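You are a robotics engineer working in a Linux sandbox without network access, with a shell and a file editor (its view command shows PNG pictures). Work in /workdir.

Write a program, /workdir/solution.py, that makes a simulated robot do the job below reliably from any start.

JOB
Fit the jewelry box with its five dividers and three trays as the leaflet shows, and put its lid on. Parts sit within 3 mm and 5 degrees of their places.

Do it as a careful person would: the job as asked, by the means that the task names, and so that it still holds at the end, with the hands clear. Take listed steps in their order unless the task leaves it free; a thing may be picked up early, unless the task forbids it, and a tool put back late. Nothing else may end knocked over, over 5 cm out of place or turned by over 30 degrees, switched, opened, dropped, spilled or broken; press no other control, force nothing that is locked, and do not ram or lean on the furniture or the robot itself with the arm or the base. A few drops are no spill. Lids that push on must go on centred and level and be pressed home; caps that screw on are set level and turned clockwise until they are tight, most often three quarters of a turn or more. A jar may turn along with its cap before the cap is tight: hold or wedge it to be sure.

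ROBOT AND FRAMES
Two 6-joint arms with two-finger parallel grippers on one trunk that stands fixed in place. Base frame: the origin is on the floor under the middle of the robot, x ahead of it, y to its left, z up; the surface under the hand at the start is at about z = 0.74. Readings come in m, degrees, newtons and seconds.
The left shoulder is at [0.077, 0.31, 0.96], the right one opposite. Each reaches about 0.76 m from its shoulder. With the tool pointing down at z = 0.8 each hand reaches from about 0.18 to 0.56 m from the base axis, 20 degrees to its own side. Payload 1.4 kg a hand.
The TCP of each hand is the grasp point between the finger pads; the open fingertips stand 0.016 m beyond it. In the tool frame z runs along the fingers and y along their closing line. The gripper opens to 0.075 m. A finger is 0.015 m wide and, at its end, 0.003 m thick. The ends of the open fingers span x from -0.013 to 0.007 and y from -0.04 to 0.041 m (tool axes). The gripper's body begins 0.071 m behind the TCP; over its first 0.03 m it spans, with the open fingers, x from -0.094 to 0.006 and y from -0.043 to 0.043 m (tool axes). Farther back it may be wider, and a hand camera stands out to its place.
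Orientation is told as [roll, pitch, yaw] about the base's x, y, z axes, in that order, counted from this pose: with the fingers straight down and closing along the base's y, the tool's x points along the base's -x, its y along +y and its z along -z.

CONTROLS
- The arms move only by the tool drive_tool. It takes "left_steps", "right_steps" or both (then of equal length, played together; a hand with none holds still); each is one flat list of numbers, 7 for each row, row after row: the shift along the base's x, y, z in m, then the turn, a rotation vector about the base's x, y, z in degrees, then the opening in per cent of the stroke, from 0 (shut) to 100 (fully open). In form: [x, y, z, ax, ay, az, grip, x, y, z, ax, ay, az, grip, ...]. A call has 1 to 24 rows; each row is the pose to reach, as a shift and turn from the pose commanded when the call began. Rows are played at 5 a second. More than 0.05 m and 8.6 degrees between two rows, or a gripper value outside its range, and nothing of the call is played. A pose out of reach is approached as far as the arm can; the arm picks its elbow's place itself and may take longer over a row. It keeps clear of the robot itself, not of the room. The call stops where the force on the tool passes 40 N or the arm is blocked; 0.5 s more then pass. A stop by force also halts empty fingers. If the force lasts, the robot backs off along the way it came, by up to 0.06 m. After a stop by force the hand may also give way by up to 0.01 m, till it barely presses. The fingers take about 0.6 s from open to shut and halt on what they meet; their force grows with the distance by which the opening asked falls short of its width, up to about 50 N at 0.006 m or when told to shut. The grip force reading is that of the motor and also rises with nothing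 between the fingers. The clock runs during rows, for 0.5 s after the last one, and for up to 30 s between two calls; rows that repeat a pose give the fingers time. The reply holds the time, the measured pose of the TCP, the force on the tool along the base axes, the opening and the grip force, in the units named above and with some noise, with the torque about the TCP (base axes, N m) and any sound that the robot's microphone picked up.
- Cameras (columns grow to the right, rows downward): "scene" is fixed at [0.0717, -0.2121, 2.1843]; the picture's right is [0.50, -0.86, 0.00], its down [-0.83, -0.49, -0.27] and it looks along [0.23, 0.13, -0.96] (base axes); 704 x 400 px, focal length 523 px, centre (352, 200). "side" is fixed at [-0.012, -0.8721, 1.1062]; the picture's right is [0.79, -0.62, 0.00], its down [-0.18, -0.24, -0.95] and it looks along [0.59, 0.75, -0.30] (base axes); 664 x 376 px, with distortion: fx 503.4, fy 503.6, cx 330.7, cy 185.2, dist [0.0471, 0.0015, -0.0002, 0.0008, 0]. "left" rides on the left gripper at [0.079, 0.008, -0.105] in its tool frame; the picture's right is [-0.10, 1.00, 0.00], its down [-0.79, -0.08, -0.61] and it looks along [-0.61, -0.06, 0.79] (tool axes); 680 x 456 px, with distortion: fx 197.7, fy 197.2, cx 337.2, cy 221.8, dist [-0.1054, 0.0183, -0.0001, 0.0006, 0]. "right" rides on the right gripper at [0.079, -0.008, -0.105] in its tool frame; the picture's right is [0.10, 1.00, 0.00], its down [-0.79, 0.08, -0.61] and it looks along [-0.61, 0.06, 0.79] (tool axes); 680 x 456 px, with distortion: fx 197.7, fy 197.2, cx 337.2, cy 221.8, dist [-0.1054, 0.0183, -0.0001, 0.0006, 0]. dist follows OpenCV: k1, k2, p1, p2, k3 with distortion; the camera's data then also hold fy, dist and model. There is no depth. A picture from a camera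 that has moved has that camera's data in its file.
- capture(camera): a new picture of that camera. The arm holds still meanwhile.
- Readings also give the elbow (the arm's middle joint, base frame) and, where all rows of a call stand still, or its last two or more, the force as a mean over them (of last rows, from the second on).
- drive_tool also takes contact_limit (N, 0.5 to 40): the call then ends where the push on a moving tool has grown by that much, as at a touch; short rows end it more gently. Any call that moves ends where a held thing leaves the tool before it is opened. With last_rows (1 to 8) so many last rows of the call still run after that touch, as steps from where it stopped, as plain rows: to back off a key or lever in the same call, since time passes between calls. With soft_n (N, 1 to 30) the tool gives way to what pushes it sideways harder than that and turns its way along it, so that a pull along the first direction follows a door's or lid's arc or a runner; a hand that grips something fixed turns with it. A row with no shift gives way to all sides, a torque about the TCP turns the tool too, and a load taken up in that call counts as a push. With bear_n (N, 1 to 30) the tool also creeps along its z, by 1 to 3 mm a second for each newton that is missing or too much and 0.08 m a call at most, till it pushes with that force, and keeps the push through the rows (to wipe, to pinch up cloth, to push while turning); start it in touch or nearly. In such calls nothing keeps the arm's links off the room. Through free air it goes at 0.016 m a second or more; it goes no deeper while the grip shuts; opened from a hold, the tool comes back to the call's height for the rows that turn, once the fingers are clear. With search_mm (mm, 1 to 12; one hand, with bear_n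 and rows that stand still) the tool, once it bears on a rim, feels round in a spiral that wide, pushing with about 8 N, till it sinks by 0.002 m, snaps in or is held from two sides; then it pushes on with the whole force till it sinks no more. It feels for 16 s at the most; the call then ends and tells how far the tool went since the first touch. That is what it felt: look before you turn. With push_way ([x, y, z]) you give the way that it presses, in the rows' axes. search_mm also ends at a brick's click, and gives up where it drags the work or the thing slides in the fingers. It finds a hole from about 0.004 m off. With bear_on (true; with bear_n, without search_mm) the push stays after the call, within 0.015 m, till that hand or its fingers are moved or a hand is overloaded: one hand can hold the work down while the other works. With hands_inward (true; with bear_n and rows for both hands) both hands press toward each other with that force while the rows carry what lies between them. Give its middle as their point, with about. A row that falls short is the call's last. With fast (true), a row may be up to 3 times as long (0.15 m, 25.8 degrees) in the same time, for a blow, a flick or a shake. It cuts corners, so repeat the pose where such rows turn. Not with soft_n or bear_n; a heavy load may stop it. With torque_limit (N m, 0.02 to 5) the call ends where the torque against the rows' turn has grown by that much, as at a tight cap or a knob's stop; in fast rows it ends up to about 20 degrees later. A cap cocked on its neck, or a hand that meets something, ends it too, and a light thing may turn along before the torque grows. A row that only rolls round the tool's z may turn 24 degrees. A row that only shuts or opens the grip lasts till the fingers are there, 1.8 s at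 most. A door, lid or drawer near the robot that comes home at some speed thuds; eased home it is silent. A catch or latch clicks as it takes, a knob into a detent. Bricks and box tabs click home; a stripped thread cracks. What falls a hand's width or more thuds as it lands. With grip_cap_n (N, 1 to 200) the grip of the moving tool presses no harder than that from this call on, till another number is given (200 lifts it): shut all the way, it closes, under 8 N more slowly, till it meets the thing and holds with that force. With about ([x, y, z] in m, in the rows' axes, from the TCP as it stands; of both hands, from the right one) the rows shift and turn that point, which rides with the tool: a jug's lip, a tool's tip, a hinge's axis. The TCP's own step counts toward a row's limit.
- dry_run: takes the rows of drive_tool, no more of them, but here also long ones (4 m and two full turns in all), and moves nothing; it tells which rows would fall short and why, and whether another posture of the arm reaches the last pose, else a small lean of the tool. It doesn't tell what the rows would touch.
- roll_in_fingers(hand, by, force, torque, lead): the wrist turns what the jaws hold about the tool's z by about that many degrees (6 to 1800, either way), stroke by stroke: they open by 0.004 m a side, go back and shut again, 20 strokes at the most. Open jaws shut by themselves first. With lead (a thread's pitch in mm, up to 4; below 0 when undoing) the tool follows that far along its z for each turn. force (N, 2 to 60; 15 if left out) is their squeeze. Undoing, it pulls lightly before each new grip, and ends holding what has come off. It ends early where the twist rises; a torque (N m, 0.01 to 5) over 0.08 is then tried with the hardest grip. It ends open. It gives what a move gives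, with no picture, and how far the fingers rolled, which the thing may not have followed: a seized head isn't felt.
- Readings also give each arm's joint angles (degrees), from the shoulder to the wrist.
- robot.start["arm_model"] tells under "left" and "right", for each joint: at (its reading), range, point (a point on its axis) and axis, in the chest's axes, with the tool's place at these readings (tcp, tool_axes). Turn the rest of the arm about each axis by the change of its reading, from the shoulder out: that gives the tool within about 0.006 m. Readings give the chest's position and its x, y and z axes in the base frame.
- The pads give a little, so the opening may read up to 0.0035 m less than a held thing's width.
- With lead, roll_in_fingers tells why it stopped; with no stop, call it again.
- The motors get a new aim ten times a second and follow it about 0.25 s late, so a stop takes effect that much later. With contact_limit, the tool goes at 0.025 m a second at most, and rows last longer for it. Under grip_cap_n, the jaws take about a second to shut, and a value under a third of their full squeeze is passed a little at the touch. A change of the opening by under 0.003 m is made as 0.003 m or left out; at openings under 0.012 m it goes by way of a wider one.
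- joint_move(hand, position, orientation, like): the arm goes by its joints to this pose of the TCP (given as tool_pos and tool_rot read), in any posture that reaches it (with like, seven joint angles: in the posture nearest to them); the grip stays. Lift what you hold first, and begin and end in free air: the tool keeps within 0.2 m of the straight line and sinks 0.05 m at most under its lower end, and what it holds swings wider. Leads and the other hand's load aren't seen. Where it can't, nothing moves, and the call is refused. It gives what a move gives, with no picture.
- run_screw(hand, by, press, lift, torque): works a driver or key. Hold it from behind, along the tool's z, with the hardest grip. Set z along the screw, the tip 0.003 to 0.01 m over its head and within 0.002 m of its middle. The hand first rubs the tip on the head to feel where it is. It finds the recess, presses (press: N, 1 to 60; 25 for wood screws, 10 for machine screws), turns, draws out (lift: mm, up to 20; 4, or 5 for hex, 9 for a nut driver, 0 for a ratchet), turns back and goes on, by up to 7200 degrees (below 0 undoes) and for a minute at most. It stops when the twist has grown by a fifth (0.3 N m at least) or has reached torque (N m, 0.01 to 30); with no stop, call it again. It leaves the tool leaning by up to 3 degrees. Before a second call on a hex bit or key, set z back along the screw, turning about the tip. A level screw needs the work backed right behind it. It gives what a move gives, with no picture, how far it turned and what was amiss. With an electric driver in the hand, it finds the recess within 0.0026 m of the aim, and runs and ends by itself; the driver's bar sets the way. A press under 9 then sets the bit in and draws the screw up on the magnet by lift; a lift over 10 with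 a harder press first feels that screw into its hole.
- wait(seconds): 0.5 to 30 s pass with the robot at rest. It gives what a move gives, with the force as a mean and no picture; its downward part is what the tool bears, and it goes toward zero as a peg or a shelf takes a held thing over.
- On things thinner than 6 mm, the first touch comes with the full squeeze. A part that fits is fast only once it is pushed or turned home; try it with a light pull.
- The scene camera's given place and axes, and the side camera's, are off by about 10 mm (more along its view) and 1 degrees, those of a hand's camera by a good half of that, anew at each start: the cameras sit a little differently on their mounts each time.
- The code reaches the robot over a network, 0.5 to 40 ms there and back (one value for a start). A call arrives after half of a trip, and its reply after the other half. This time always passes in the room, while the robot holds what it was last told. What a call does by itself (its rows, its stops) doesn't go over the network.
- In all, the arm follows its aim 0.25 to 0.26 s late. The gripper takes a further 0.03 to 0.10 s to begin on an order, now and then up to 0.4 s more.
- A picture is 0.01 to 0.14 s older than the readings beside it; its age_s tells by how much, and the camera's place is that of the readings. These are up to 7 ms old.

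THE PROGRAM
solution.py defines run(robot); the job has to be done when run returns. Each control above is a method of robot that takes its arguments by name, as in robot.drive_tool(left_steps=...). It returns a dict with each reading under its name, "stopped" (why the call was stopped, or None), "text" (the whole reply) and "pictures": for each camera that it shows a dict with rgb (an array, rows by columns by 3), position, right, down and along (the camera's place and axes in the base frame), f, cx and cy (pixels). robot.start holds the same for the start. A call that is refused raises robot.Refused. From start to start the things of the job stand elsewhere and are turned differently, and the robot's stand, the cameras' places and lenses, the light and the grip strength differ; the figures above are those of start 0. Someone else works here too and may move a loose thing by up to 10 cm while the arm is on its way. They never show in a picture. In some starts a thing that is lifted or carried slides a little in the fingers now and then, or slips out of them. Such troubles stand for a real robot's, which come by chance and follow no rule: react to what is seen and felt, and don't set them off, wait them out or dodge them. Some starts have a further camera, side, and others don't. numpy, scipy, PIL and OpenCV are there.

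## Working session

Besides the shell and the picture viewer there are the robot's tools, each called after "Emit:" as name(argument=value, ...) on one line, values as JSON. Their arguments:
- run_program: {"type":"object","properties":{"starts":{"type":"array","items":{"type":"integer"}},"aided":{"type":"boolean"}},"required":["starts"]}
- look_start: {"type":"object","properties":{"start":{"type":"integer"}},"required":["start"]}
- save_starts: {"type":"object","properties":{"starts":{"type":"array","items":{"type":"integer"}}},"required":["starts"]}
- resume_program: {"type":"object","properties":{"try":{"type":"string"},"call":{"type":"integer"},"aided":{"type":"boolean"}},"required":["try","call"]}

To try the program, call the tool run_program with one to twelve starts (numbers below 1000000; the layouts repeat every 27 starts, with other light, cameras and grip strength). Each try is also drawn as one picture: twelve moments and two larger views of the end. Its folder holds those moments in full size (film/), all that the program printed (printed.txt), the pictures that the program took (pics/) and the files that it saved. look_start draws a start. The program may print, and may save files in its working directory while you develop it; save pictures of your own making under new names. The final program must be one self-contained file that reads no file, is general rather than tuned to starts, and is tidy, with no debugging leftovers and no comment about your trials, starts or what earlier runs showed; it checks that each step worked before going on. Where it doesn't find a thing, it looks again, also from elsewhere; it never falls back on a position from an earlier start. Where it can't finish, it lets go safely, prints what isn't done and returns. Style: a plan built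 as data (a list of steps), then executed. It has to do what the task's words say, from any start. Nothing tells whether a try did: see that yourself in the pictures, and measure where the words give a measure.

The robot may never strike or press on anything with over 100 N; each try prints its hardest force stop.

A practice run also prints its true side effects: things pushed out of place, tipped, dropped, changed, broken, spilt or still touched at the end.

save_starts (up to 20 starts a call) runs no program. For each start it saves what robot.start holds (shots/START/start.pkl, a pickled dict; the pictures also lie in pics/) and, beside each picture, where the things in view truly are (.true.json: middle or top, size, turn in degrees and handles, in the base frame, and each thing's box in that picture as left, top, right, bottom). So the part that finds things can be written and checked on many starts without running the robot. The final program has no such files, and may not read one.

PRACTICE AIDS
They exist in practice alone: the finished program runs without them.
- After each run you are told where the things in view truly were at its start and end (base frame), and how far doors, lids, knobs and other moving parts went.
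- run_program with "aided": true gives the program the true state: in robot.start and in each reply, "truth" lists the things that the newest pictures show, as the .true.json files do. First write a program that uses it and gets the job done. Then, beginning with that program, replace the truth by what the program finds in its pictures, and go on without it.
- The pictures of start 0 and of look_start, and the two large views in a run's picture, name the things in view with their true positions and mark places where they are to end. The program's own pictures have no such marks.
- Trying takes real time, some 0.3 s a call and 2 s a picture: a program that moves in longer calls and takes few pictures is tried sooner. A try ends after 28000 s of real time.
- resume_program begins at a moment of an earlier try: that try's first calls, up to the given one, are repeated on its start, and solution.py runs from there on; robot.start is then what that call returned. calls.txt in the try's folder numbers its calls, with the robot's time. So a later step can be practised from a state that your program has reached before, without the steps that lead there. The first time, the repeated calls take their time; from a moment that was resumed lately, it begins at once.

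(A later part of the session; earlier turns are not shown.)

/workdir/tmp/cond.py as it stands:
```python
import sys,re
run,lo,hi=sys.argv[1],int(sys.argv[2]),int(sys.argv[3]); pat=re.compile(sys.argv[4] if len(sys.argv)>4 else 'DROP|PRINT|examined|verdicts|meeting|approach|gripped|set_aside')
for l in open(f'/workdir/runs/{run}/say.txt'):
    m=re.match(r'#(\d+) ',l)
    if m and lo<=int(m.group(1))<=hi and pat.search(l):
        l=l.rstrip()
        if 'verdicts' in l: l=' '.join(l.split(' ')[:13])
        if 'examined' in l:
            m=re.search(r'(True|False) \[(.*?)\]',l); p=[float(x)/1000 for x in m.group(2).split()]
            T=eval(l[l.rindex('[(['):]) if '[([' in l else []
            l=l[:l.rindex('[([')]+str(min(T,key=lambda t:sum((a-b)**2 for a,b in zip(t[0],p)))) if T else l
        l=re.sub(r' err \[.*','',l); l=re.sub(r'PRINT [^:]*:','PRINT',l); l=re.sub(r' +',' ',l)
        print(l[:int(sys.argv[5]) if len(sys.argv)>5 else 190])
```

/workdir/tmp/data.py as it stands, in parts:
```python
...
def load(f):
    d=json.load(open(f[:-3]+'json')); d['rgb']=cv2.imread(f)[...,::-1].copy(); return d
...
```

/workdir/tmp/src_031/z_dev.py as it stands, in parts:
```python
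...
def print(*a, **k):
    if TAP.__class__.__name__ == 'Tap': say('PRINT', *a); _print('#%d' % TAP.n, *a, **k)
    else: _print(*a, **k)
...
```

Emit:
run_program(starts=[119,120,121,122,123,124,125,126,127,128,129,130], aided=true)

```text
start 119: the program ran to its end; ended at 845 s after 844 calls; force stops 0; side effects: none; picture: runs/032_start119/film.png
truly, at the start (base frame, m): jewelry box middle [0.498, 0.061, 0.771], turned -88.0 degrees; long divider middle [0.561, 0.401, 0.763], turned -87.0 degrees; long divider middle [0.609, 0.403, 0.763], turned -87.0 degrees; short divider middle [0.418, 0.395, 0.763], turned -87.0 degrees; short divider middle [0.466, 0.397, 0.763], turned -87.0 degrees; short divider middle [0.513, 0.399, 0.763], turned -87.0 degrees; red-lined tray middle [0.38, -0.322, 0.758], turned 36.0 degrees; green-lined tray middle [0.291, -0.048, 0.749], turned 23.0 degrees; blue-lined tray middle [0.454, -0.219, 0.758], turned -91.0 degrees; jewelry box lid middle [0.616, -0.303, 0.766], turned 92.0 degrees; tray board middle [0.536, -0.22, 0.744], turned -91.0 degrees; divider board middle [0.537, 0.4, 0.749], turned -87.0 degrees
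truly, at the end (base frame, m): jewelry box middle [0.404, 0.061, 0.771], turned -80.0 degrees; long divider middle [0.424, 0.064, 0.762], turned -80.0 degrees; long divider middle [0.384, 0.058, 0.762], turned -80.0 degrees; short divider middle [0.411, 0.016, 0.762], turned -170.0 degrees; short divider middle [0.404, 0.061, 0.762], turned -170.0 degrees; short divider middle [0.397, 0.105, 0.762], turned 10.0 degrees; red-lined tray middle [0.394, 0.119, 0.785], turned 99.0 degrees; green-lined tray middle [0.403, 0.06, 0.785], turned -80.0 degrees; blue-lined tray middle [0.413, 0.002, 0.785], turned -80.0 degrees; jewelry box lid middle [0.405, 0.061, 0.814], turned -80.0 degrees; divider board middle [0.535, 0.4, 0.749], turned -88.0 degrees
#844 done
#844 end t=845 real=1164

start 120: the program ran to its end; ended at 1401 s after 686 calls; force stops 0; side effects: none; picture: runs/032_start120/film.png
truly, at the start (base frame, m): jewelry box middle [0.519, 0.025, 0.771], turned -72.0 degrees; long divider middle [0.567, 0.364, 0.763], turned -92.0 degrees; long divider middle [0.615, 0.362, 0.763], turned -92.0 degrees; short divider middle [0.423, 0.367, 0.763], turned -92.0 degrees; short divider middle [0.471, 0.366, 0.763], turned -92.0 degrees; short divider middle [0.519, 0.365, 0.763], turned -92.0 degrees; red-lined tray middle [0.379, -0.391, 0.758], turned 158.0 degrees; green-lined tray middle [0.298, -0.089, 0.749], turned 178.0 degrees; blue-lined tray middle [0.417, -0.268, 0.758], turned -93.0 degrees; jewelry box lid middle [0.572, -0.256, 0.766], turned 79.0 degrees; tray board middle [0.499, -0.273, 0.744], turned -93.0 degrees; divider board middle [0.543, 0.364, 0.749], turned -92.0 degrees
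truly, at the end (base frame, m): jewelry box middle [0.408, 0.041, 0.771], turned -77.0 degrees; long divider middle [0.428, 0.046, 0.762], turned -77.0 degrees; long divider middle [0.388, 0.037, 0.762], turned -77.0 degrees; short divider middle [0.441, 0.361, 0.758], turned -91.0 degrees; short divider middle [0.469, 0.367, 0.763], turned -91.0 degrees; short divider middle [0.516, 0.365, 0.763], turned -91.0 degrees; red-lined tray middle [0.379, -0.391, 0.758], turned 158.0 degrees; green-lined tray middle [0.298, -0.089, 0.749], turned 178.0 degrees; blue-lined tray middle [0.417, -0.268, 0.758], turned -93.0 degrees; jewelry box lid middle [0.572, -0.256, 0.766], turned 79.0 degrees; divider board middle [0.54, 0.365, 0.749], turned -91.0 degrees; tray board middle [0.499, -0.273, 0.744], turned -93.0 degrees
#237 fit the right short divider: the left arm stopped: stopped in row 4 (left hand): the held thing left the tool; the commanded pose is now the measured one
#274 fit the right short divider: the fingers missed the short
#309 fit the right short divider: the fingers missed the short
#347 fit the right short divider: the fingers did not get round the short
#394 fit the right short divider: the fingers did not get round the short
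#440 fit the right short divider: the fingers did not get round the short
#477 fit the right short divider: the fingers did not get round the short
#504 fit the right short divider: the fingers did not get round the short
#552 fit the right short divider: the fingers did not get round the short
#598 fit the right short divider: the fingers did not get round the short
#639 fit the right short divider: the fingers did not get round the short
#684 fit the right short divider: the fingers missed the short
#686 not done: fit the right short divider; fit the middle short divider; fit the left short divider; put the red tray on the left; put the green tray in the middle; put the blue tray on the right; put the lid on
#686 end t=1401 real=1876

start 121: the program ran to its end; ended at 796 s after 787 calls; force stops 0; side effects: none; picture: runs/032_start121/film.png
truly, at the start (base frame, m): jewelry box middle [0.458, -0.024, 0.771], turned -82.0 degrees; long divider middle [0.555, 0.284, 0.763], turned -94.0 degrees; long divider middle [0.603, 0.28, 0.763], turned -94.0 degrees; short divider middle [0.411, 0.294, 0.763], turned -94.0 degrees; short divider middle [0.459, 0.291, 0.763], turned -94.0 degrees; short divider middle [0.507, 0.287, 0.763], turned -94.0 degrees; red-lined tray middle [0.401, -0.435, 0.758], turned -110.0 degrees; green-lined tray middle [0.617, -0.168, 0.758], turned -173.0 degrees; blue-lined tray middle [0.457, -0.336, 0.758], turned 91.0 degrees; jewelry box lid middle [0.673, -0.377, 0.766], turned 0.0 degrees; tray board middle [0.523, -0.31, 0.744], turned -91.0 degrees; divider board middle [0.531, 0.286, 0.749], turned -94.0 degrees
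truly, at the end (base frame, m): jewelry box middle [0.381, -0.006, 0.771], turned -102.0 degrees; long divider middle [0.401, -0.01, 0.762], turned 78.0 degrees; long divider middle [0.361, -0.001, 0.762], turned 78.0 degrees; short divider middle [0.371, -0.05, 0.762], turned 168.0 degrees; short divider middle [0.381, -0.005, 0.762], turned 168.0 degrees; short divider middle [0.391, 0.038, 0.762], turned 168.0 degrees; red-lined tray middle [0.394, 0.052, 0.785], turned -103.0 degrees; green-lined tray middle [0.381, -0.006, 0.785], turned -102.0 degrees; blue-lined tray middle [0.367, -0.063, 0.785], turned 78.0 degrees; jewelry box lid middle [0.38, -0.005, 0.814], turned 78.0 degrees; tray board middle [0.523, -0.31, 0.744], turned -91.0 degrees; divider board middle [0.532, 0.286, 0.749], turned -94.0 degrees
#787 done
#787 end t=796 real=1091

start 122: the program ran to its end; ended at 787 s after 792 calls; force stops 0; side effects: none; picture: runs/032_start122/film.png
truly, at the start (base frame, m): jewelry box middle [0.472, 0.084, 0.771], turned -74.0 degrees; long divider middle [0.545, 0.4, 0.763], turned -96.0 degrees; long divider middle [0.593, 0.396, 0.763], turned -96.0 degrees; short divider middle [0.402, 0.415, 0.763], turned -96.0 degrees; short divider middle [0.45, 0.41, 0.763], turned -96.0 degrees; short divider middle [0.498, 0.405, 0.763], turned -96.0 degrees; red-lined tray middle [0.375, -0.406, 0.756], turned 143.0 degrees; green-lined tray middle [0.376, -0.119, 0.758], turned -139.0 degrees; blue-lined tray middle [0.518, -0.105, 0.758], turned -53.0 degrees; jewelry box lid middle [0.64, -0.267, 0.766], turned -4.0 degrees; tray board middle [0.494, -0.229, 0.744], turned -82.0 degrees; divider board middle [0.521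, 0.403, 0.749], turned -96.0 degrees
truly, at the end (base frame, m): jewelry box middle [0.365, 0.072, 0.771], turned -78.0 degrees; long divider middle [0.385, 0.076, 0.762], turned 102.0 degrees; long divider middle [0.344, 0.068, 0.762], turned -78.0 degrees; short divider middle [0.373, 0.028, 0.762], turned -168.0 degrees; short divider middle [0.364, 0.072, 0.762], turned -168.0 degrees; short divider middle [0.356, 0.116, 0.762], turned -168.0 degrees; red-lined tray middle [0.353, 0.13, 0.785], turned -78.0 degrees; green-lined tray middle [0.365, 0.072, 0.785], turned -78.0 degrees; blue-lined tray middle [0.376, 0.014, 0.785], turned -78.0 degrees; jewelry box lid middle [0.365, 0.072, 0.814], turned 102.0 degrees; divider board middle [0.522, 0.403, 0.749], turned -96.0 degrees; tray board middle [0.494, -0.229, 0.744], turned -82.0 degrees
#16 slide the box within reach of both arms: the box is not where it was
#792 done
#792 end t=787 real=1119

start 123: the program ran to its end; ended at 876 s after 826 calls; force stops 0; side effects: none; picture: runs/032_start123/film.png
truly, at the start (base frame, m): jewelry box middle [0.559, 0.089, 0.771], turned -70.0 degrees; long divider middle [0.593, 0.418, 0.763], turned -83.0 degrees; long divider middle [0.641, 0.424, 0.763], turned -83.0 degrees; short divider middle [0.45, 0.401, 0.763], turned -83.0 degrees; short divider middle [0.498, 0.407, 0.763], turned -83.0 degrees; short divider middle [0.545, 0.413, 0.763], turned -83.0 degrees; red-lined tray middle [0.419, -0.368, 0.756], turned -83.0 degrees; green-lined tray middle [0.499, -0.093, 0.758], turned 75.0 degrees; blue-lined tray middle [0.491, -0.274, 0.758], turned -112.0 degrees; jewelry box lid middle [0.682, -0.246, 0.766],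 turned 176.0 degrees; divider board middle [0.569, 0.416, 0.749], turned -83.0 degrees; tray board middle [0.568, -0.233, 0.744], turned -98.0 degrees
truly, at the end (base frame, m): jewelry box middle [0.366, 0.07, 0.771], turned -78.0 degrees; long divider middle [0.387, 0.074, 0.762], turned 102.0 degrees; long divider middle [0.346, 0.066, 0.762], turned -78.0 degrees; short divider middle [0.376, 0.026, 0.762], turned -168.0 degrees; short divider middle [0.367, 0.069, 0.762], turned -168.0 degrees; short divider middle [0.357, 0.113, 0.762], turned -168.0 degrees; red-lined tray middle [0.355, 0.127, 0.785], turned 102.0 degrees; green-lined tray middle [0.367, 0.069, 0.785], turned 102.0 degrees; blue-lined tray middle [0.378, 0.012, 0.785], turned -78.0 degrees; jewelry box lid middle [0.367, 0.071, 0.814], turned -78.0 degrees; divider board middle [0.566, 0.414, 0.749], turned -83.0 degrees
#596 put the green tray in the middle: the green is not where it was
#826 done
#826 end t=876 real=1166

start 124: the program ran to its end; ended at 788 s after 787 calls; force stops 0; side effects: none; picture: runs/032_start124/film.png
truly, at the start (base frame, m): jewelry box middle [0.519, -0.004, 0.771], turned -123.0 degrees; long divider middle [0.539, 0.312, 0.763], turned -85.0 degrees; long divider middle [0.587, 0.316, 0.763], turned -85.0 degrees; short divider middle [0.396, 0.3, 0.763], turned -85.0 degrees; short divider middle [0.443, 0.304, 0.763], turned -85.0 degrees; short divider middle [0.491, 0.308, 0.763], turned -85.0 degrees; red-lined tray middle [0.49, -0.434, 0.758], turned -62.0 degrees; green-lined tray middle [0.294, -0.125, 0.749], turned -5.0 degrees; blue-lined tray middle [0.497, -0.23, 0.758], turned 154.0 degrees; jewelry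 box lid middle [0.682, -0.36, 0.766], turned -168.0 degrees; divider board middle [0.515, 0.31, 0.749], turned -85.0 degrees; tray board middle [0.538, -0.336, 0.744], turned -89.0 degrees
truly, at the end (base frame, m): jewelry box middle [0.407, 0.019, 0.771], turned -80.0 degrees; long divider middle [0.428, 0.023, 0.762], turned 100.0 degrees; long divider middle [0.387, 0.015, 0.762], turned 100.0 degrees; short divider middle [0.415, -0.026, 0.762], turned -170.0 degrees; short divider middle [0.407, 0.019, 0.762], turned -170.0 degrees; short divider middle [0.399, 0.063, 0.762], turned -170.0 degrees; red-lined tray middle [0.396, 0.077, 0.785], turned 100.0 degrees; green-lined tray middle [0.407, 0.019, 0.785], turned -80.0 degrees; blue-lined tray middle [0.418, -0.038, 0.785], turned -80.0 degrees; jewelry box lid middle [0.407, 0.02, 0.814], turned -80.0 degrees; divider board middle [0.517, 0.31, 0.749], turned -85.0 degrees; tray board middle [0.538, -0.336, 0.744], turned -89.0 degrees
#787 done
#787 end t=788 real=1123

start 125: the program ran to its end; ended at 912 s after 874 calls; force stops 0; side effects: none; picture: runs/032_start125/film.png
truly, at the start (base frame, m): jewelry box middle [0.521, 0.017, 0.771], turned -87.0 degrees; long divider middle [0.546, 0.301, 0.763], turned -93.0 degrees; long divider middle [0.594, 0.298, 0.763], turned -93.0 degrees; short divider middle [0.402, 0.307, 0.763], turned -93.0 degrees; short divider middle [0.45, 0.305, 0.763], turned -93.0 degrees; short divider middle [0.498, 0.303, 0.763], turned -93.0 degrees; red-lined tray middle [0.489, -0.344, 0.758], turned 141.0 degrees; green-lined tray middle [0.369, -0.094, 0.749], turned 161.0 degrees; blue-lined tray middle [0.536, -0.555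, 0.749], turned 91.0 degrees; jewelry box lid middle [0.68, -0.387, 0.766], turned -119.0 degrees; divider board middle [0.522, 0.302, 0.749], turned -93.0 degrees; tray board middle [0.53, -0.325, 0.744], turned -90.0 degrees
truly, at the end (base frame, m): jewelry box middle [0.379, 0.021, 0.771], turned -101.0 degrees; long divider middle [0.4, 0.017, 0.762], turned 79.0 degrees; long divider middle [0.359, 0.025, 0.762], turned -101.0 degrees; short divider middle [0.371, -0.023, 0.762], turned 169.0 degrees; short divider middle [0.38, 0.021, 0.762], turned 169.0 degrees; short divider middle [0.388, 0.065, 0.762], turned 169.0 degrees; red-lined tray middle [0.391, 0.078, 0.785], turned -102.0 degrees; green-lined tray middle [0.379, 0.021, 0.785], turned 78.0 degrees; blue-lined tray middle [0.369, -0.036, 0.785], turned -101.0 degrees; jewelry box lid middle [0.379, 0.022, 0.814], turned -101.0 degrees; tray board middle [0.53, -0.325, 0.744], turned -90.0 degrees; divider board middle [0.523, 0.302, 0.749], turned -93.0 degrees
#453 fit the left short divider: the left arm stopped: stopped in row 4 (left hand): the held thing left the tool; the commanded pose is now the measured one
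#643 put the green tray in the middle: the green is not where it was
#874 done
#874 end t=912 real=1222

start 126: the program ran to its end; ended at 767 s after 789 calls; force stops 0; side effects: none; picture: runs/032_start126/film.png
truly, at the start (base frame, m): jewelry box middle [0.445, 0.078, 0.771], turned -67.0 degrees; long divider middle [0.562, 0.388, 0.763], turned -92.0 degrees; long divider middle [0.61, 0.386, 0.763], turned -92.0 degrees; short divider middle [0.418, 0.392, 0.763], turned -92.0 degrees; short divider middle [0.466, 0.391, 0.763], turned -92.0 degrees; short divider middle [0.514, 0.389, 0.763], turned -92.0 degrees; red-lined tray middle [0.407, -0.301, 0.758], turned 71.0 degrees; green-lined tray middle [0.418, -0.099, 0.757], turned 100.0 degrees; blue-lined tray middle [0.441, -0.423, 0.754], turned 110.0 degrees; jewelry box lid middle [0.657, -0.309, 0.766], turned -73.0 degrees; tray board middle [0.519, -0.236, 0.744], turned -84.0 degrees; divider board middle [0.538, 0.388, 0.749], turned -92.0 degrees
truly, at the end (base frame, m): jewelry box middle [0.381, 0.047, 0.771], turned -76.0 degrees; long divider middle [0.401, 0.052, 0.762], turned -76.0 degrees; long divider middle [0.361, 0.042, 0.762], turned -76.0 degrees; short divider middle [0.392, 0.003, 0.762], turned -166.0 degrees; short divider middle [0.381, 0.047, 0.762], turned -166.0 degrees; short divider middle [0.37, 0.091, 0.762], turned -166.0 degrees; red-lined tray middle [0.367, 0.106, 0.785], turned 104.0 degrees; green-lined tray middle [0.381, 0.047, 0.785], turned 104.0 degrees; blue-lined tray middle [0.395, -0.01, 0.785], turned -76.0 degrees; jewelry box lid middle [0.381, 0.048, 0.814], turned -76.0 degrees; divider board middle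 [0.539, 0.389, 0.749], turned -92.0 degrees; tray board middle [0.519, -0.236, 0.744], turned -84.0 degrees
#789 done
#789 end t=767 real=1103

start 127: the program ran to its end; ended at 798 s after 792 calls; force stops 0; side effects: none; picture: runs/032_start127/film.png
truly, at the start (base frame, m): jewelry box middle [0.518, -0.023, 0.771], turned -117.0 degrees; long divider middle [0.543, 0.306, 0.763], turned -85.0 degrees; long divider middle [0.59, 0.31, 0.763], turned -85.0 degrees; short divider middle [0.399, 0.295, 0.763], turned -85.0 degrees; short divider middle [0.447, 0.298, 0.763], turned -85.0 degrees; short divider middle [0.495, 0.302, 0.763], turned -85.0 degrees; red-lined tray middle [0.415, -0.443, 0.758], turned 27.0 degrees; green-lined tray middle [0.295, -0.189, 0.754], turned 51.0 degrees; blue-lined tray middle [0.413, -0.327, 0.758], turned -94.0 degrees; jewelry box lid middle [0.575, -0.338, 0.766], turned -94.0 degrees; tray board middle [0.495, -0.333, 0.744], turned -94.0 degrees; divider board middle [0.519, 0.304, 0.749], turned -85.0 degrees
truly, at the end (base frame, m): jewelry box middle [0.408, 0.003, 0.771], turned -101.0 degrees; long divider middle [0.428, -0.001, 0.762], turned 79.0 degrees; long divider middle [0.388, 0.007, 0.762], turned 79.0 degrees; short divider middle [0.399, -0.041, 0.762], turned 169.0 degrees; short divider middle [0.408, 0.003, 0.762], turned 169.0 degrees; short divider middle [0.417, 0.048, 0.762], turned 169.0 degrees; red-lined tray middle [0.419, 0.062, 0.785], turned 79.0 degrees; green-lined tray middle [0.408, 0.003, 0.785], turned 79.0 degrees; blue-lined tray middle [0.397, -0.056, 0.785], turned -101.0 degrees; jewelry box lid middle [0.408, 0.004, 0.814], turned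 -101.0 degrees; tray board middle [0.495, -0.333, 0.744], turned -94.0 degrees; divider board middle [0.518, 0.304, 0.749], turned -85.0 degrees
#792 done
#792 end t=798 real=1139

start 128: the program ran to its end; ended at 817 s after 809 calls; force stops 0; side effects: none; picture: runs/032_start128/film.png
truly, at the start (base frame, m): jewelry box middle [0.447, 0.097, 0.771], turned -116.0 degrees; long divider middle [0.546, 0.407, 0.763], turned -82.0 degrees; long divider middle [0.593, 0.414, 0.763], turned -82.0 degrees; short divider middle [0.403, 0.386, 0.763], turned -82.0 degrees; short divider middle [0.451, 0.393, 0.763], turned -82.0 degrees; short divider middle [0.498, 0.4, 0.763], turned -82.0 degrees; red-lined tray middle [0.446, -0.41, 0.754], turned -112.0 degrees; green-lined tray middle [0.643, 0.004, 0.749], turned 162.0 degrees; blue-lined tray middle [0.431, -0.283, 0.758], turned 78.0 degrees; jewelry box lid middle [0.658, -0.303, 0.766], turned -64.0 degrees; divider board middle [0.522, 0.404, 0.749], turned -82.0 degrees; tray board middle [0.545, -0.233, 0.744], turned -91.0 degrees
truly, at the end (base frame, m): jewelry box middle [0.405, 0.037, 0.771], turned -81.0 degrees; long divider middle [0.426, 0.04, 0.762], turned 99.0 degrees; long divider middle [0.385, 0.033, 0.762], turned 99.0 degrees; short divider middle [0.413, -0.008, 0.762], turned -171.0 degrees; short divider middle [0.405, 0.036, 0.762], turned -171.0 degrees; short divider middle [0.398, 0.081, 0.762], turned -171.0 degrees; red-lined tray middle [0.396, 0.095, 0.785], turned -81.0 degrees; green-lined tray middle [0.406, 0.036, 0.785], turned 99.0 degrees; blue-lined tray middle [0.415, -0.022, 0.785], turned 100.0 degrees; jewelry box lid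 middle [0.405, 0.037, 0.814], turned 99.0 degrees; divider board middle [0.522, 0.404, 0.749], turned -82.0 degrees
#809 done
#809 end t=817 real=1126

start 129: the program ran to its end; ended at 821 s after 807 calls; force stops 0; side effects: none; picture: runs/032_start129/film.png
truly, at the start (base frame, m): jewelry box middle [0.488, 0.072, 0.771], turned -90.0 degrees; long divider middle [0.54, 0.397, 0.763], turned -101.0 degrees; long divider middle [0.588, 0.388, 0.763], turned -101.0 degrees; short divider middle [0.399, 0.425, 0.763], turned -101.0 degrees; short divider middle [0.446, 0.416, 0.763], turned -101.0 degrees; short divider middle [0.493, 0.407, 0.763], turned -101.0 degrees; red-lined tray middle [0.473, -0.412, 0.755], turned 3.0 degrees; green-lined tray middle [0.344, -0.106, 0.758], turned 74.0 degrees; blue-lined tray middle [0.411, -0.27, 0.758], turned -61.0 degrees; jewelry box lid middle [0.596, -0.22, 0.766], turned -83.0 degrees; tray board middle [0.516, -0.229, 0.744], turned -83.0 degrees; divider board middle [0.517, 0.402, 0.749], turned -101.0 degrees
truly, at the end (base frame, m): jewelry box middle [0.353, 0.047, 0.771], turned -102.0 degrees; long divider middle [0.374, 0.043, 0.762], turned 78.0 degrees; long divider middle [0.333, 0.052, 0.762], turned -102.0 degrees; short divider middle [0.344, 0.003, 0.762], turned 168.0 degrees; short divider middle [0.354, 0.048, 0.762], turned 168.0 degrees; short divider middle [0.363, 0.091, 0.762], turned 168.0 degrees; red-lined tray middle [0.366, 0.104, 0.785], turned 78.0 degrees; green-lined tray middle [0.353, 0.047, 0.785], turned 78.0 degrees; blue-lined tray middle [0.342, -0.011, 0.785], turned 78.0 degrees; jewelry box lid middle [0.354, 0.047, 0.814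], turned -102.0 degrees; divider board middle [0.518, 0.402, 0.749], turned -101.0 degrees
#56 fit the far long divider: the fingers did not get round the long
#807 done
#807 end t=821 real=1153

start 130: the program ran to its end; ended at 818 s after 816 calls; force stops 0; side effects: none; picture: runs/032_start130/film.png
truly, at the start (base frame, m): jewelry box middle [0.466, 0.167, 0.771], turned -78.0 degrees; long divider middle [0.55, 0.446, 0.763], turned -90.0 degrees; long divider middle [0.598, 0.446, 0.763], turned -90.0 degrees; short divider middle [0.406, 0.445, 0.763], turned -90.0 degrees; short divider middle [0.454, 0.445, 0.763], turned -90.0 degrees; short divider middle [0.502, 0.446, 0.763], turned -90.0 degrees; red-lined tray middle [0.299, -0.308, 0.749], turned 48.0 degrees; green-lined tray middle [0.462, -0.025, 0.755], turned 91.0 degrees; blue-lined tray middle [0.453, -0.177, 0.758], turned -90.0 degrees; jewelry box lid middle [0.692, -0.216, 0.766], turned -30.0 degrees; tray board middle [0.535, -0.177, 0.744], turned -90.0 degrees; divider board middle [0.526, 0.446, 0.749], turned -90.0 degrees
truly, at the end (base frame, m): jewelry box middle [0.322, 0.095, 0.771], turned -92.0 degrees; long divider middle [0.342, 0.094, 0.762], turned -92.0 degrees; long divider middle [0.302, 0.096, 0.762], turned -92.0 degrees; short divider middle [0.321, 0.05, 0.762], turned 178.0 degrees; short divider middle [0.322, 0.095, 0.762], turned 178.0 degrees; short divider middle [0.324, 0.14, 0.762], turned -2.0 degrees; red-lined tray middle [0.324, 0.154, 0.785], turned 88.0 degrees; green-lined tray middle [0.322, 0.094, 0.785], turned 88.0 degrees; blue-lined tray middle [0.319, 0.035, 0.785], turned -92.0 degrees; jewelry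 box lid middle [0.323, 0.095, 0.814], turned 88.0 degrees; divider board middle [0.526, 0.446, 0.749], turned -90.0 degrees
#816 done
#816 end t=818 real=1189
```

```bash
cd /workdir; python tmp/cond.py 032_start120 225 480 '.' 230 | grep -v "^#[0-9]* survey" | head -70; ls runs/032_start120/pics | sed -n '60,130p' | tr '\n' ' '
```

```text
#229 look L:short 0.98/80/s0 L:rack 0.96/223/s0 L:short 1.00/162/s1 L:short 1.00/106/s0
#230 gripped w 5.2 miss [-0.6 -0.5 1.2 0. -0. -0.4]
#234 look L:short 0.93/33/s1
#234 hold [ 0.3 0.1 -1. 1.1 -0. -0. ] w 5.2
#236 look R:box 0.98/385/s0
#237 !! stopped in row 4 (left hand): the held thing left the tool; the commanded pose is now the measured one []
#237 PRINT the left arm stopped: stopped in row 4 (left hand): the held thing left the tool; the commanded pose is now the measured one
#246 look L:box 0.95/457/s0 L:rack 0.87/210/s1 L:short 0.98/176/s1 L:short 0.97/173/s1
#249 look L:box 0.95/260/s1 L:rack 0.89/263/s1 L:short 0.99/177/s1 L:short 0.93/171/s0
#252 look L:box 0.96/417/s0 L:short 0.96/52/s0 L:short 1.00/68/s0
#252 verdicts 36 2 35/0.78(r147 p-0 z756) 28/0.73(r114 p-0 z760) 27/0.73(r114 p-1 z760)
#254 look L:short 1.00/56/s0
#254 examined short at [427.5 362.5] True [434.9 362.2 761.4] tilt 147 ['L:short 1.00/56/s0'] ERR [-0.7 -6.9 3. ] ([0.44, 0.357, 0.759], 126)
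#254 ==== put_in ('short', 45, 0, 90) t=325 real=477
#254 approach short left pitch 147 roll 0 w 20.1 cost 0.0 [427.3 362.6 773. ] 87
#257 look L:short 0.51/245/s4>0.78/245/s19 L:rack 0.90/230/s8 L:short 1.00/164/s2 L:short 0.77/155/s0
#260 look L:short 0.80/246/s6 L:rack 0.94/202/s4 L:short 0.99/143/s1 L:short 0.83/121/s1
#272 look L:short 0.72/218/s3>0.78/219/s2 L:rack 0.94/192/s1 L:short 1.00/139/s0 L:short 0.84/116/s0
#274 PRINT the fingers missed the short
#281 look L:box 0.95/160/s0 L:rack 0.85/283/s0 L:short 0.96/127/s0 L:short 0.94/149/s1
#284 look L:box?- L:rack 0.85/300/s2 L:short 1.00/146/s0 L:short 0.85/147/s0
#287 look L:box 0.96/163/s0 L:short 0.99/89/s0 L:short 0.97/114/s0
#287 verdicts 36 2 62/0.87(r-44 p2 z757) 62/0.88(r-43 p0 z759) 61/0.79(r133 p0 z759)
#289 look L:short 0.87/177/s0
#289 examined short at [427.5 362.5] True [435.1 365.3 762.1] tilt 45 ['L:short 0.87/177/s0'] ERR [-0.6 -1.8 2.1] ([0.436, 0.359, 0.76], 131)
#289 ==== put_in ('short', 45, 0, 90) t=407 real=597
#289 approach short left pitch 45 roll 0 w 23.6 cost 0.3 [444.8 365.6 752.3] 90
#293 look L:short 0.85/177/s6 L:rack 0.96/225/s5 L:short 1.00/160/s1 L:short 0.80/143/s0
#296 look L:short 0.68/240/s1>0.68/240/s0 L:rack 0.91/216/s3 L:short 1.00/149/s0 L:short 0.79/129/s0
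#307 look L:short 0.59/220/s0>0.61/221/s1 L:rack 0.91/189/s1 L:short 1.00/143/s0 L:short 0.88/109/s0
#309 PRINT the fingers missed the short
#316 look L:box 0.97/436/s0 L:rack 0.87/254/s0 L:short 1.00/179/s0
#319 look L:box 0.74/435/s1 L:rack 0.90/291/s1 L:short 0.99/163/s0
#322 look L:box 0.96/426/s0 L:short 0.97/109/s0
#322 verdicts 36 2 75/0.97(r-117 p1 z759) 74/0.96(r-119 p0 z759) 73/0.96(r-117 p0 z759)
#324 look L:short 1.00/135/s0
#324 examined short at [442.5 367.5] True [448.1 366. 758.9] tilt 117 ['L:short 1.00/135/s0'] ERR [-0.7 -0.6 1. ] ([0.449, 0.358, 0.758], 120)
#327 look L:box 0.95/432/s3 L:rack 0.82/236/s1 L:short 0.99/93/s1 L:short 0.99/179/s0
#330 look L:box 0.74/430/s2 L:rack 0.91/296/s1 L:short 0.95/102/s0 L:short 1.00/163/s0
#333 look L:box 0.96/428/s0 L:short 1.00/135/s0 L:short 0.98/109/s0
#333 verdicts 36 2 93/0.95(r7 p1 z763) 50/0.82(r-175 p-1 z763) 47/0.87(r2 p6 z765)
#335 look L:short 0.96/155/s0
#335 examined short at [442.5 367.5] True [471.6 373.2 763.3] tilt 7 ['L:short 0.96/155/s0'] ERR [0.7 0.9 0.4] ([0.471, 0.366, 0.763], 9)
#335 ==== put_in ('short', 45, 0, 90) t=510 real=760
#335 approach short left pitch 118 roll 0 w 27.2 cost 0.8 [460.6 365.3 764.7] 86
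#338 look L:short 0.93/202/s1 L:rack 0.97/250/s0 L:short 0.99/153/s0 L:short 0.91/167/s1
#341 look L:short 0.92/227/s0 L:rack 0.99/231/s1 L:short 0.99/148/s0 L:short 0.89/174/s1
#347 look L:short 0.87/225/s1 L:rack 0.97/236/s2 L:short 0.99/159/s0 L:short 0.86/176/s5
#347 PRINT the fingers did not get round the short
#354 look L:box 0.96/463/s0 L:rack 0.73/203/s0 L:short 0.98/160/s0
#357 look L:box 0.95/239/s1 L:rack 0.90/301/s1 L:short 1.00/158/s1
#360 look L:box 0.96/402/s0 L:short 0.99/124/s0
#360 verdicts 36 2 72/0.96(r-120 p-0 z758) 70/0.96(r-119 p-0 z758) 70/0.96(r-120 p-0 z758)
#362 look L:short 1.00/122/s0
#362 examined short at [442.5 365. ] True [448.7 366.2 758.4] tilt 120 ['L:short 1.00/122/s0'] ERR [-0.3 -0. 0.5] ([0.449, 0.358, 0.758], 120)
#365 look L:box 0.95/371/s2 L:rack 0.85/237/s0 L:short 1.00/95/s0 L:short 1.00/147/s0
#368 look L:box 0.94/238/s0 L:rack 0.92/302/s1 L:short 0.96/101/s0 L:short 1.00/157/s0
#371 look L:box 0.96/408/s1 L:short 1.00/116/s0 L:short 0.97/130/s0
#371 verdicts 36 2 43/0.95(r62 p3 z758) 43/0.90(r-118 p-1 z758) 41/1.00(r-120 p2 z758)
#371 examined short at [440. 365.] False [442.5 360. 762.8] tilt 0 ['L:short 0.97/130/s0'] ERR [ 4.5 -7.7 4.8] ([0.449, 0.358, 0.758], 120)
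#374 look L:box 0.86/174/s1 L:rack 0.88/251/s1 L:short 0.99/75/s0 L:short 0.96/139/s0
#377 look L:box 0.68/56/s2>0.70/56/s0 L:rack 0.94/241/s1 L:short 0.97/110/s1 L:short 1.00/151/s0
#377 verdicts 36 2 -20/0.46(r-69 p-3 z757) -31/0.38(r-69 p5 z763) -41/0.23(r69 p-3 z757)
#377 examined short at [562.5 330. ] False [442.5 360. 762.8] tilt 0 ['L:short 1.00/151/s0'] ERR [ 4.4 -7.6 4.7] ([0.449, 0.358, 0.758], 120)
#380 look L:boxX0.49/217/s1>0.49/216/s0 L:rack 0.88/247/s1 L:short 0.97/109/s1 L:short 1.00/158/s0
#383 look L:box?- L:rack 0.96/252/s1 L:short 0.92/62/s1 L:short 0.99/159/s0
#383 verdicts 36 2 -61/0.23(r97 p-17 z760) -66/0.30(r-68 p0 z745) -70/0.21(r100 p-16 z769)
#383 examined short at [565. 400.] False [442.5 360. 762.8] tilt 0 ['L:short 0.99/159/s0'] ERR [ 4.4 -7.5 4.7] ([0.449, 0.358, 0.758], 120)
#383 ==== put_in ('short', 45, 0, 90) t=640 real=1014
#383 approach short left pitch 119 roll 0 w 27.0 cost 1.7 [460.9 365.6 764.9] 86
147_right.png 150_left.json 150_left.png 154_left.json 154_left.png 166_left.json 166_left.png 171_left.json 171_left.png 174_right.json 174_right.png 178_left.json 178_left.png 179_right.json 179_right.png 188_left.json 188_left.png 189_right.json 189_right.png 197_left.json 197_left.png 198_right.json 198_right.png 208_left.json 208_left.png 209_right.json 209_right.png 230_left.json 230_left.png 231_right.json 231_right.png 236_left.json 236_left.png 237_right.json 237_right.png 242_left.json 242_left.png 245_left.json 245_left.png 257_left.json 257_left.png 262_left.json 262_left.png 264_right.json 264_right.png 272_scene.json 272_scene.png 275_left.json 275_left.png 279_left.json 279_left.png 282_left.json 282_left.png 285_left.json 285_left.png 288_left.json 288_left.png 291_left.json 291_left.png 304_left.json 304_left.png 311_scene.json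 311_scene.png 314_left.json 314_left.png 318_left.json 318_left.png 321_left.json 321_left.png 324_left.json 324_left.png 
```

```bash
cd /workdir; cat tmp/t_e1.py tmp/mont.py; cat tmp/dev.py
```

```text
exec(open('/workdir/tmp/dev.py').read())
ims=[];L=[]
for a in sys.argv[1:]:
    run,n=a.split(':'); n=int(n); k=[int(x[-8:-4]) for x in sorted(glob.glob(f'/workdir/runs/{run}/snap/snap_*'))]; n=max(j for j in k if j<=n)
    p=pic(run,n); ims.append(p['rgb'][20:340,130:560,::-1].copy()); L.append(f'{run} {n} {p["name"]}')
mont(ims,'/workdir/tmp/v.png',3,1.2,labels=L)
import sys, cv2, numpy as np
def mont(files, out, cols=3, scale=1.0, crop=None, labels=None):
    ims=[]
    for i,f in enumerate(files):
        im=cv2.imread(f) if isinstance(f,str) else f
        if crop: im=im[crop[1]:crop[3],crop[0]:crop[2]]
        im=cv2.resize(im,None,fx=scale,fy=scale,interpolation=cv2.INTER_CUBIC if scale>1 else cv2.INTER_AREA)
        lab = labels[i] if labels else (f if isinstance(f,str) else str(i))
        cv2.putText(im,lab[-34:],(3,14),cv2.FONT_HERSHEY_SIMPLEX,0.45,(0,255,255),1)
        ims.append(im)
    h=max(i.shape[0] for i in ims); w=max(i.shape[1] for i in ims)
    rows=(len(ims)+cols-1)//cols
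    M=np.zeros((rows*h,cols*w,3),np.uint8)
    for i,im in enumerate(ims):
        M[(i//cols)*h:(i//cols)*h+im.shape[0],(i%cols)*w:(i%cols)*w+im.shape[1]]=im
    cv2.imwrite(out,M)
import sys,pickle,glob,json,os
src=open('/workdir/tmp/main.py').read()+'\n'+open('/workdir/src/z_dev.py').read()
exec(compile(src,'devsol','exec'),globals())
sys.path.insert(0,'/workdir/tmp')
from mont import mont
class _T: n=0; t=0; truth=[]
TAP=_T()
Worker.failures=0; CUR=[0,0]
def snap(run,n,tag='snap'):
    s=Load(open(glob.glob(f'/workdir/runs/{run}/snap/{tag}_{n:04d}.pkl')[0],'rb')).load(); WORKER[0]=s; TAP.wait=TAP.__dict__.get('wait') or (lambda **k: next(r for _,_,r in log(CUR[0])[CUR[1]-1::-1] if 'left_tool_pos' in r)); CUR[:]=run,n; return s
def pic(run,n):
    k=sorted(int(x[-8:-4]) for x in glob.glob(f'/workdir/runs/{run}/snap/snap_*')).index(n); f=sorted((x for x in glob.glob(f'/workdir/runs/{run}/pics/*.png') if '/000_' not in x),key=lambda x:int(os.path.basename(x).split('_')[0]))[k]; d=json.load(open(f[:-3]+'json')); d['rgb']=cv2.imread(f)[...,::-1].copy(); d['name']=f.split('_')[-1][:-4]; return d
def log(run): return pickle.load(open(glob.glob(f'/workdir/runs/{run}/log.pkl')[0],'rb'))
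def overlay(p,view,fits,scale=2):
    im=cv2.resize(p['rgb'][...,::-1],None,fx=scale,fy=scale,interpolation=cv2.INTER_CUBIC)
    for e,f,ex in fits:
        px,n,_=e.project(view,f.M); o,w=edge_offsets(view,e,px,n,1.5)
        for q,a,b in zip(px,o,w): cv2.circle(im,tuple(np.round(((q+.5)*scale-.5)*8).astype(int).tolist()),7,(0,255,0) if b>0 and abs(a)<.8 else (0,0,255),-1,cv2.LINE_AA,3)
    return im
```

```bash
cd /workdir; python tmp/t_e1.py 032_start120:260 032_start120:272 032_start120:307 032_start120:341 032_start120:347 032_start120:394; python tmp/cond.py 032_start120 384 690 'approach|PRINT' 130
```

```text
#394 PRINT the fingers did not get round the short
#429 approach short left pitch 119 roll 0 w 27.0 cost 1.9 [460.7 366. 764.8] 86
#440 PRINT the fingers did not get round the short
#465 approach short left pitch 119 roll 0 w 27.1 cost 0.2 [459. 364.9 768.3] 86
#477 PRINT the fingers did not get round the short
#492 approach short left pitch 118 roll 0 w 27.1 cost 0.6 [460.6 365.7 764.6] 86
#504 PRINT the fingers did not get round the short
#540 approach short left pitch 119 roll 0 w 27.1 cost 1.4 [460.7 365.7 764.6] 86
#552 PRINT the fingers did not get round the short
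#587 approach short left pitch 119 roll 0 w 27.0 cost 0.2 [460.6 366. 764.6] 86
#598 PRINT the fingers did not get round the short
#623 approach short left pitch 117 roll 0 w 27.1 cost 5.2 [460.4 366.1 765.1] 86
#639 PRINT the fingers did not get round the short
#665 approach short left pitch 117 roll 0 w 27.2 cost 10.5 [460.8 365.6 764.5] 87
#684 PRINT the fingers missed the short
#686 PRINT fit the right short divider; fit the middle short divider; fit the left short divider; put the red tray on the left; pu
#686 PRINT end t=1401 real=1876
```

View /workdir/tmp/v.png

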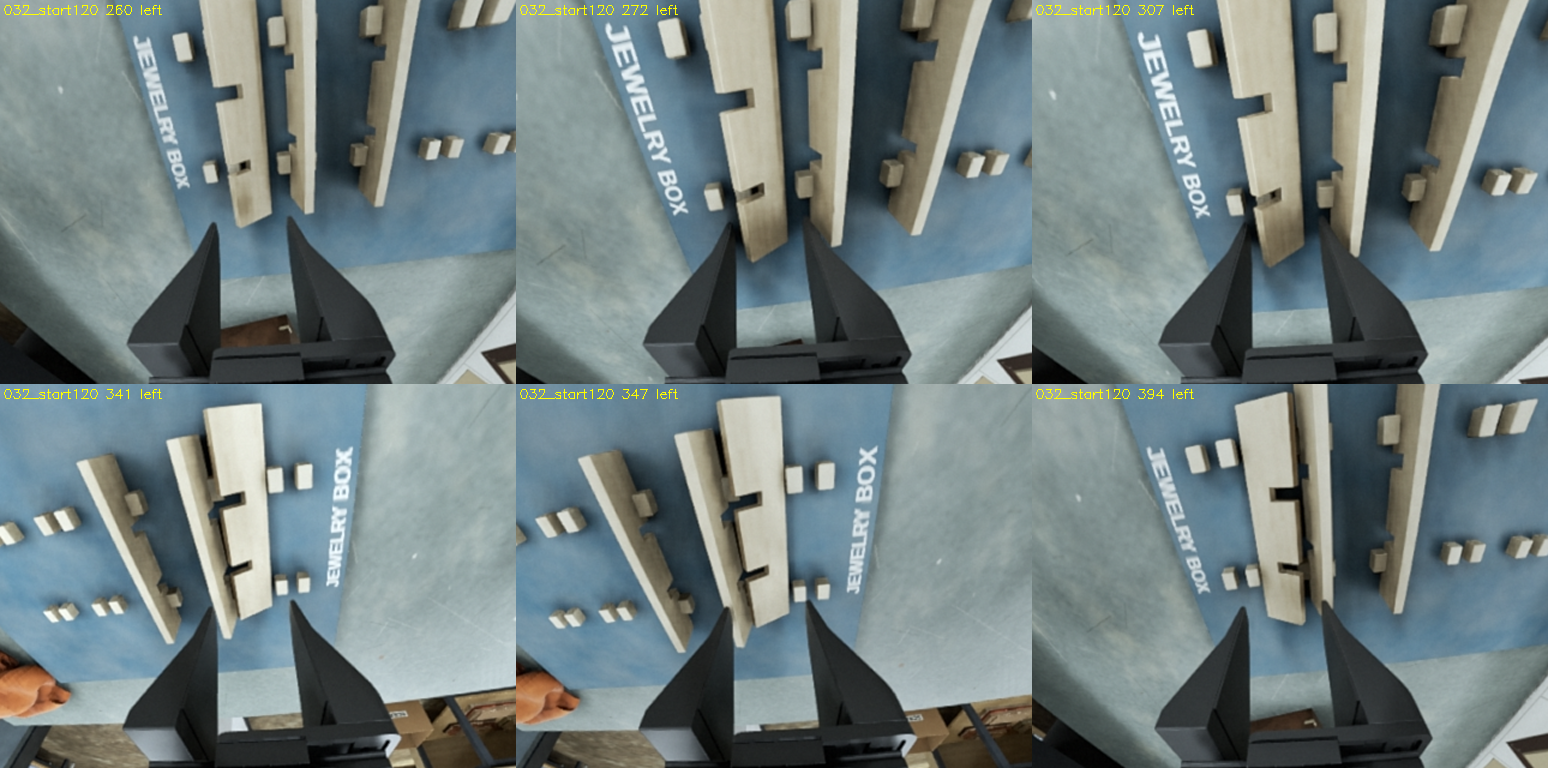

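```bash
cd /workdir; cat > tmp/t_w.py <<'EOF'
import pickle,sys,numpy as np
run=sys.argv[1]; L=pickle.load(open(f'/workdir/runs/{run}/log.pkl','rb')); h=sys.argv[2]
for r in sys.argv[3:]:
    a,b=map(int,r.split('-'))
    for i in range(a,b+1):
        n,k,x=L[i-1]
        if f'{h}_tool_pos' in x: print(i,n,len(k.get(h+'_steps',[]))//7,np.round(np.array(x[f'{h}_tool_pos'])*1000,1),x[f'{h}_tool_rot'],'F',x[f'{h}_force'],'w',x[f'{h}_gripper_width'],x[f'{h}_grasp_force'])
        else:
            t=x.get('truth'); t=t['things'] if isinstance(t,dict) else t or []
            print(i,n,[(y['name'][:5],y['centre'],y['tilt']) for y in t if y['tilt']>2])
EOF
python tmp/t_w.py 032_start120 left 268-275 304-310 682-685
```

```text
268 drive_tool 1 [438.6 304.5 770.4] [4.4, 0.8, -95.2] F [-0.4, -0.9, 0.2] w 0.0419 0.0
269 drive_tool 1 [439.4 304.7 767.2] [4.6, 0.6, -95.2] F [0.5, 0.2, 1.0] w 0.0419 0.1
270 drive_tool 1 [439.4 304.4 766.5] [4.6, 0.6, -95.3] F [-0.8, -0.5, 6.3] w 0.0419 0.0
271 wait 0 [439.4 304.4 766.4] [4.6, 0.6, -95.3] F [-1.0, -0.9, 8.0] w 0.0419 0.2Traceback (most recent call last):
  File "/workdir/tmp/t_w.py", line 10, in <module>
    print(i,n,[(y['name'][:5],y['centre'],y['tilt']) for y in t if y['tilt']>2])
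                                                                   ~^^^^^^^^
KeyError: 'tilt'
```

```bash
cd /workdir; sed -i "s/if y\['tilt'\]>2/if y.get('tilt',0)>2/" tmp/t_w.py; python tmp/t_w.py 032_start120 left 272-278 305-313 682-686 | cut -c1-170
```

```text
272 capture [('short', [0.44, 0.357, 0.759], 126), ('short', [0.472, 0.366, 0.763], 10)]
273 drive_tool 3 [438.4 304.4 765.3] [4.1, 0.6, -95.6] F [-2.0, 0.1, 4.1] w 0.0052 57.1
274 drive_tool 3 [440.9 304.8 766.5] [4.5, 0.7, -95.6] F [-2.5, -0.9, 5.8] w 0.0419 0.0
275 drive_tool 5 [442.1 303.8 843.2] [4.9, 0.4, -95.6] F [0.1, -0.4, -1.6] w 0.0423 0.0
276 drive_tool 4 [443.2 304.  921.1] [5.1, 0.4, -95.6] F [-0.7, 0.6, -1.6] w 0.0423 0.0
277 drive_tool 22 [244.3 495.4 971.9] [0.7, -11.0, 16.1] F [1.5, 0.7, 0.9] w 0.0423 0.1
278 capture [('short', [0.436, 0.359, 0.76], 131), ('short', [0.47, 0.366, 0.763], 10)]
305 drive_tool 1 [436.8 308.5 765.5] [0.8, 0.9, -94.0] F [-0.2, -0.8, 0.2] w 0.0423 0.0
306 wait 0 [437.1 308.5 765.2] [1.0, 0.9, -94.0] F [0.3, -0.4, 0.7] w 0.0423 0.1
307 capture [('short', [0.436, 0.359, 0.76], 131), ('short', [0.47, 0.366, 0.763], 10)]
308 drive_tool 3 [436.5 308.8 765. ] [0.9, 0.9, -94.0] F [0.0, 0.3, 4.9] w 0.0052 57.1
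309 drive_tool 3 [441.8 308.8 765.7] [2.1, 1.0, -94.0] F [2.1, -0.4, 3.1] w 0.0421 0.1
310 drive_tool 5 [439.9 308.3 842.4] [1.7, 0.8, -94.0] F [0.4, -0.4, -1.2] w 0.0423 0.1
311 drive_tool 4 [440.7 307.6 918.7] [1.8, 0.9, -94.2] F [0.2, 0.0, -0.2] w 0.0423 0.1
312 drive_tool 22 [240.8 491.7 971. ] [0.1, -10.1, 16.1] F [0.9, 0.3, 0.7] w 0.0423 0.1
313 capture [('short', [0.449, 0.358, 0.758], 120), ('short', [0.471, 0.366, 0.763], 9)]
682 capture [('short', [0.449, 0.359, 0.758], 119)]
683 drive_tool 3 [468.1 417.2 778. ] [4.1, -8.3, -96.0] F [1.2, -0.5, 20.9] w 0.0052 57.3
684 drive_tool 3 [473.8 417.4 774. ] [5.5, -8.1, -96.7] F [3.6, -0.1, 12.4] w 0.0448 0.1
685 drive_tool 4 [458.4 413.9 842.2] [2.0, -9.4, -96.1] F [0.0, 0.3, -1.0] w 0.0452 0.0
686 drive_tool 22 [244.  491.3 970.1] [0.4, -11.4, 16.1] F [1.6, 0.7, 1.7] w 0.0452 0.0
```

```bash
cd /workdir; ls tmp/x_*; grep -l -i resume tmp/*.py; head -30 tmp/x_res*.py 2>/dev/null; sed -n '1,3p;268,274p' runs/032_start120/calls.txt | cut -c1-150; ls runs/032_start120/snap | sed -n '60,80p' | tr '\n' ' '; python tmp/cond.py 032_start125 450 520 'DROP|PRINT|examined|verdicts|meeting|approach|gripped|set_aside' 150
```

```text
tmp/x_bias.py
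tmp/x_drop.py
tmp/x_meet.py
tmp/x_servo.py
1 3.9 s drive_tool
2 7.5 s drive_tool
3 7.5 s capture
268 348.9 s drive_tool
269 349.6 s drive_tool
270 350.4 s drive_tool
271 351.4 s wait
272 351.5 s capture
273 354.4 s drive_tool
274 355.7 s drive_tool
snap_0149.pkl snap_0152.pkl snap_0155.pkl snap_0156.pkl snap_0165.pkl snap_0166.pkl snap_0173.pkl snap_0174.pkl snap_0183.pkl snap_0184.pkl snap_0204.pkl snap_0205.pkl snap_0210.pkl snap_0211.pkl snap_0215.pkl snap_0218.pkl snap_0229.pkl snap_0234.pkl snap_0236.pkl snap_0243.pkl snap_0246.pkl #451 gripped w 5.2 miss [-0.1 -1.1 -0.4 0.1 0.1 -0.2]
#453 PRINT the left arm stopped: stopped in row 4 (left hand): the held thing left the tool; the commanded pose is now the measured one
#468 verdicts 36 2 135/1.00(r-0 p-0 z772) 135/1.00(r-0 p-0 z772) 135/1.00(r-0 p1 z772)
#470 examined short at [505. 305.] True [506.4 303.6 771.4] tilt 0 ['L:short 1.00/192/s0'] ERR [-0.7 -1. -2.6] ([0.504, 0.303, 0.773], 0)
#470 approach short left pitch 0 roll 0 w 6.0 cost 0.0 [506.5 303.6 757.6] 88
#488 gripped w 5.5 miss [-0. 0.1 1.7 0.1 0.1 0. ]
```

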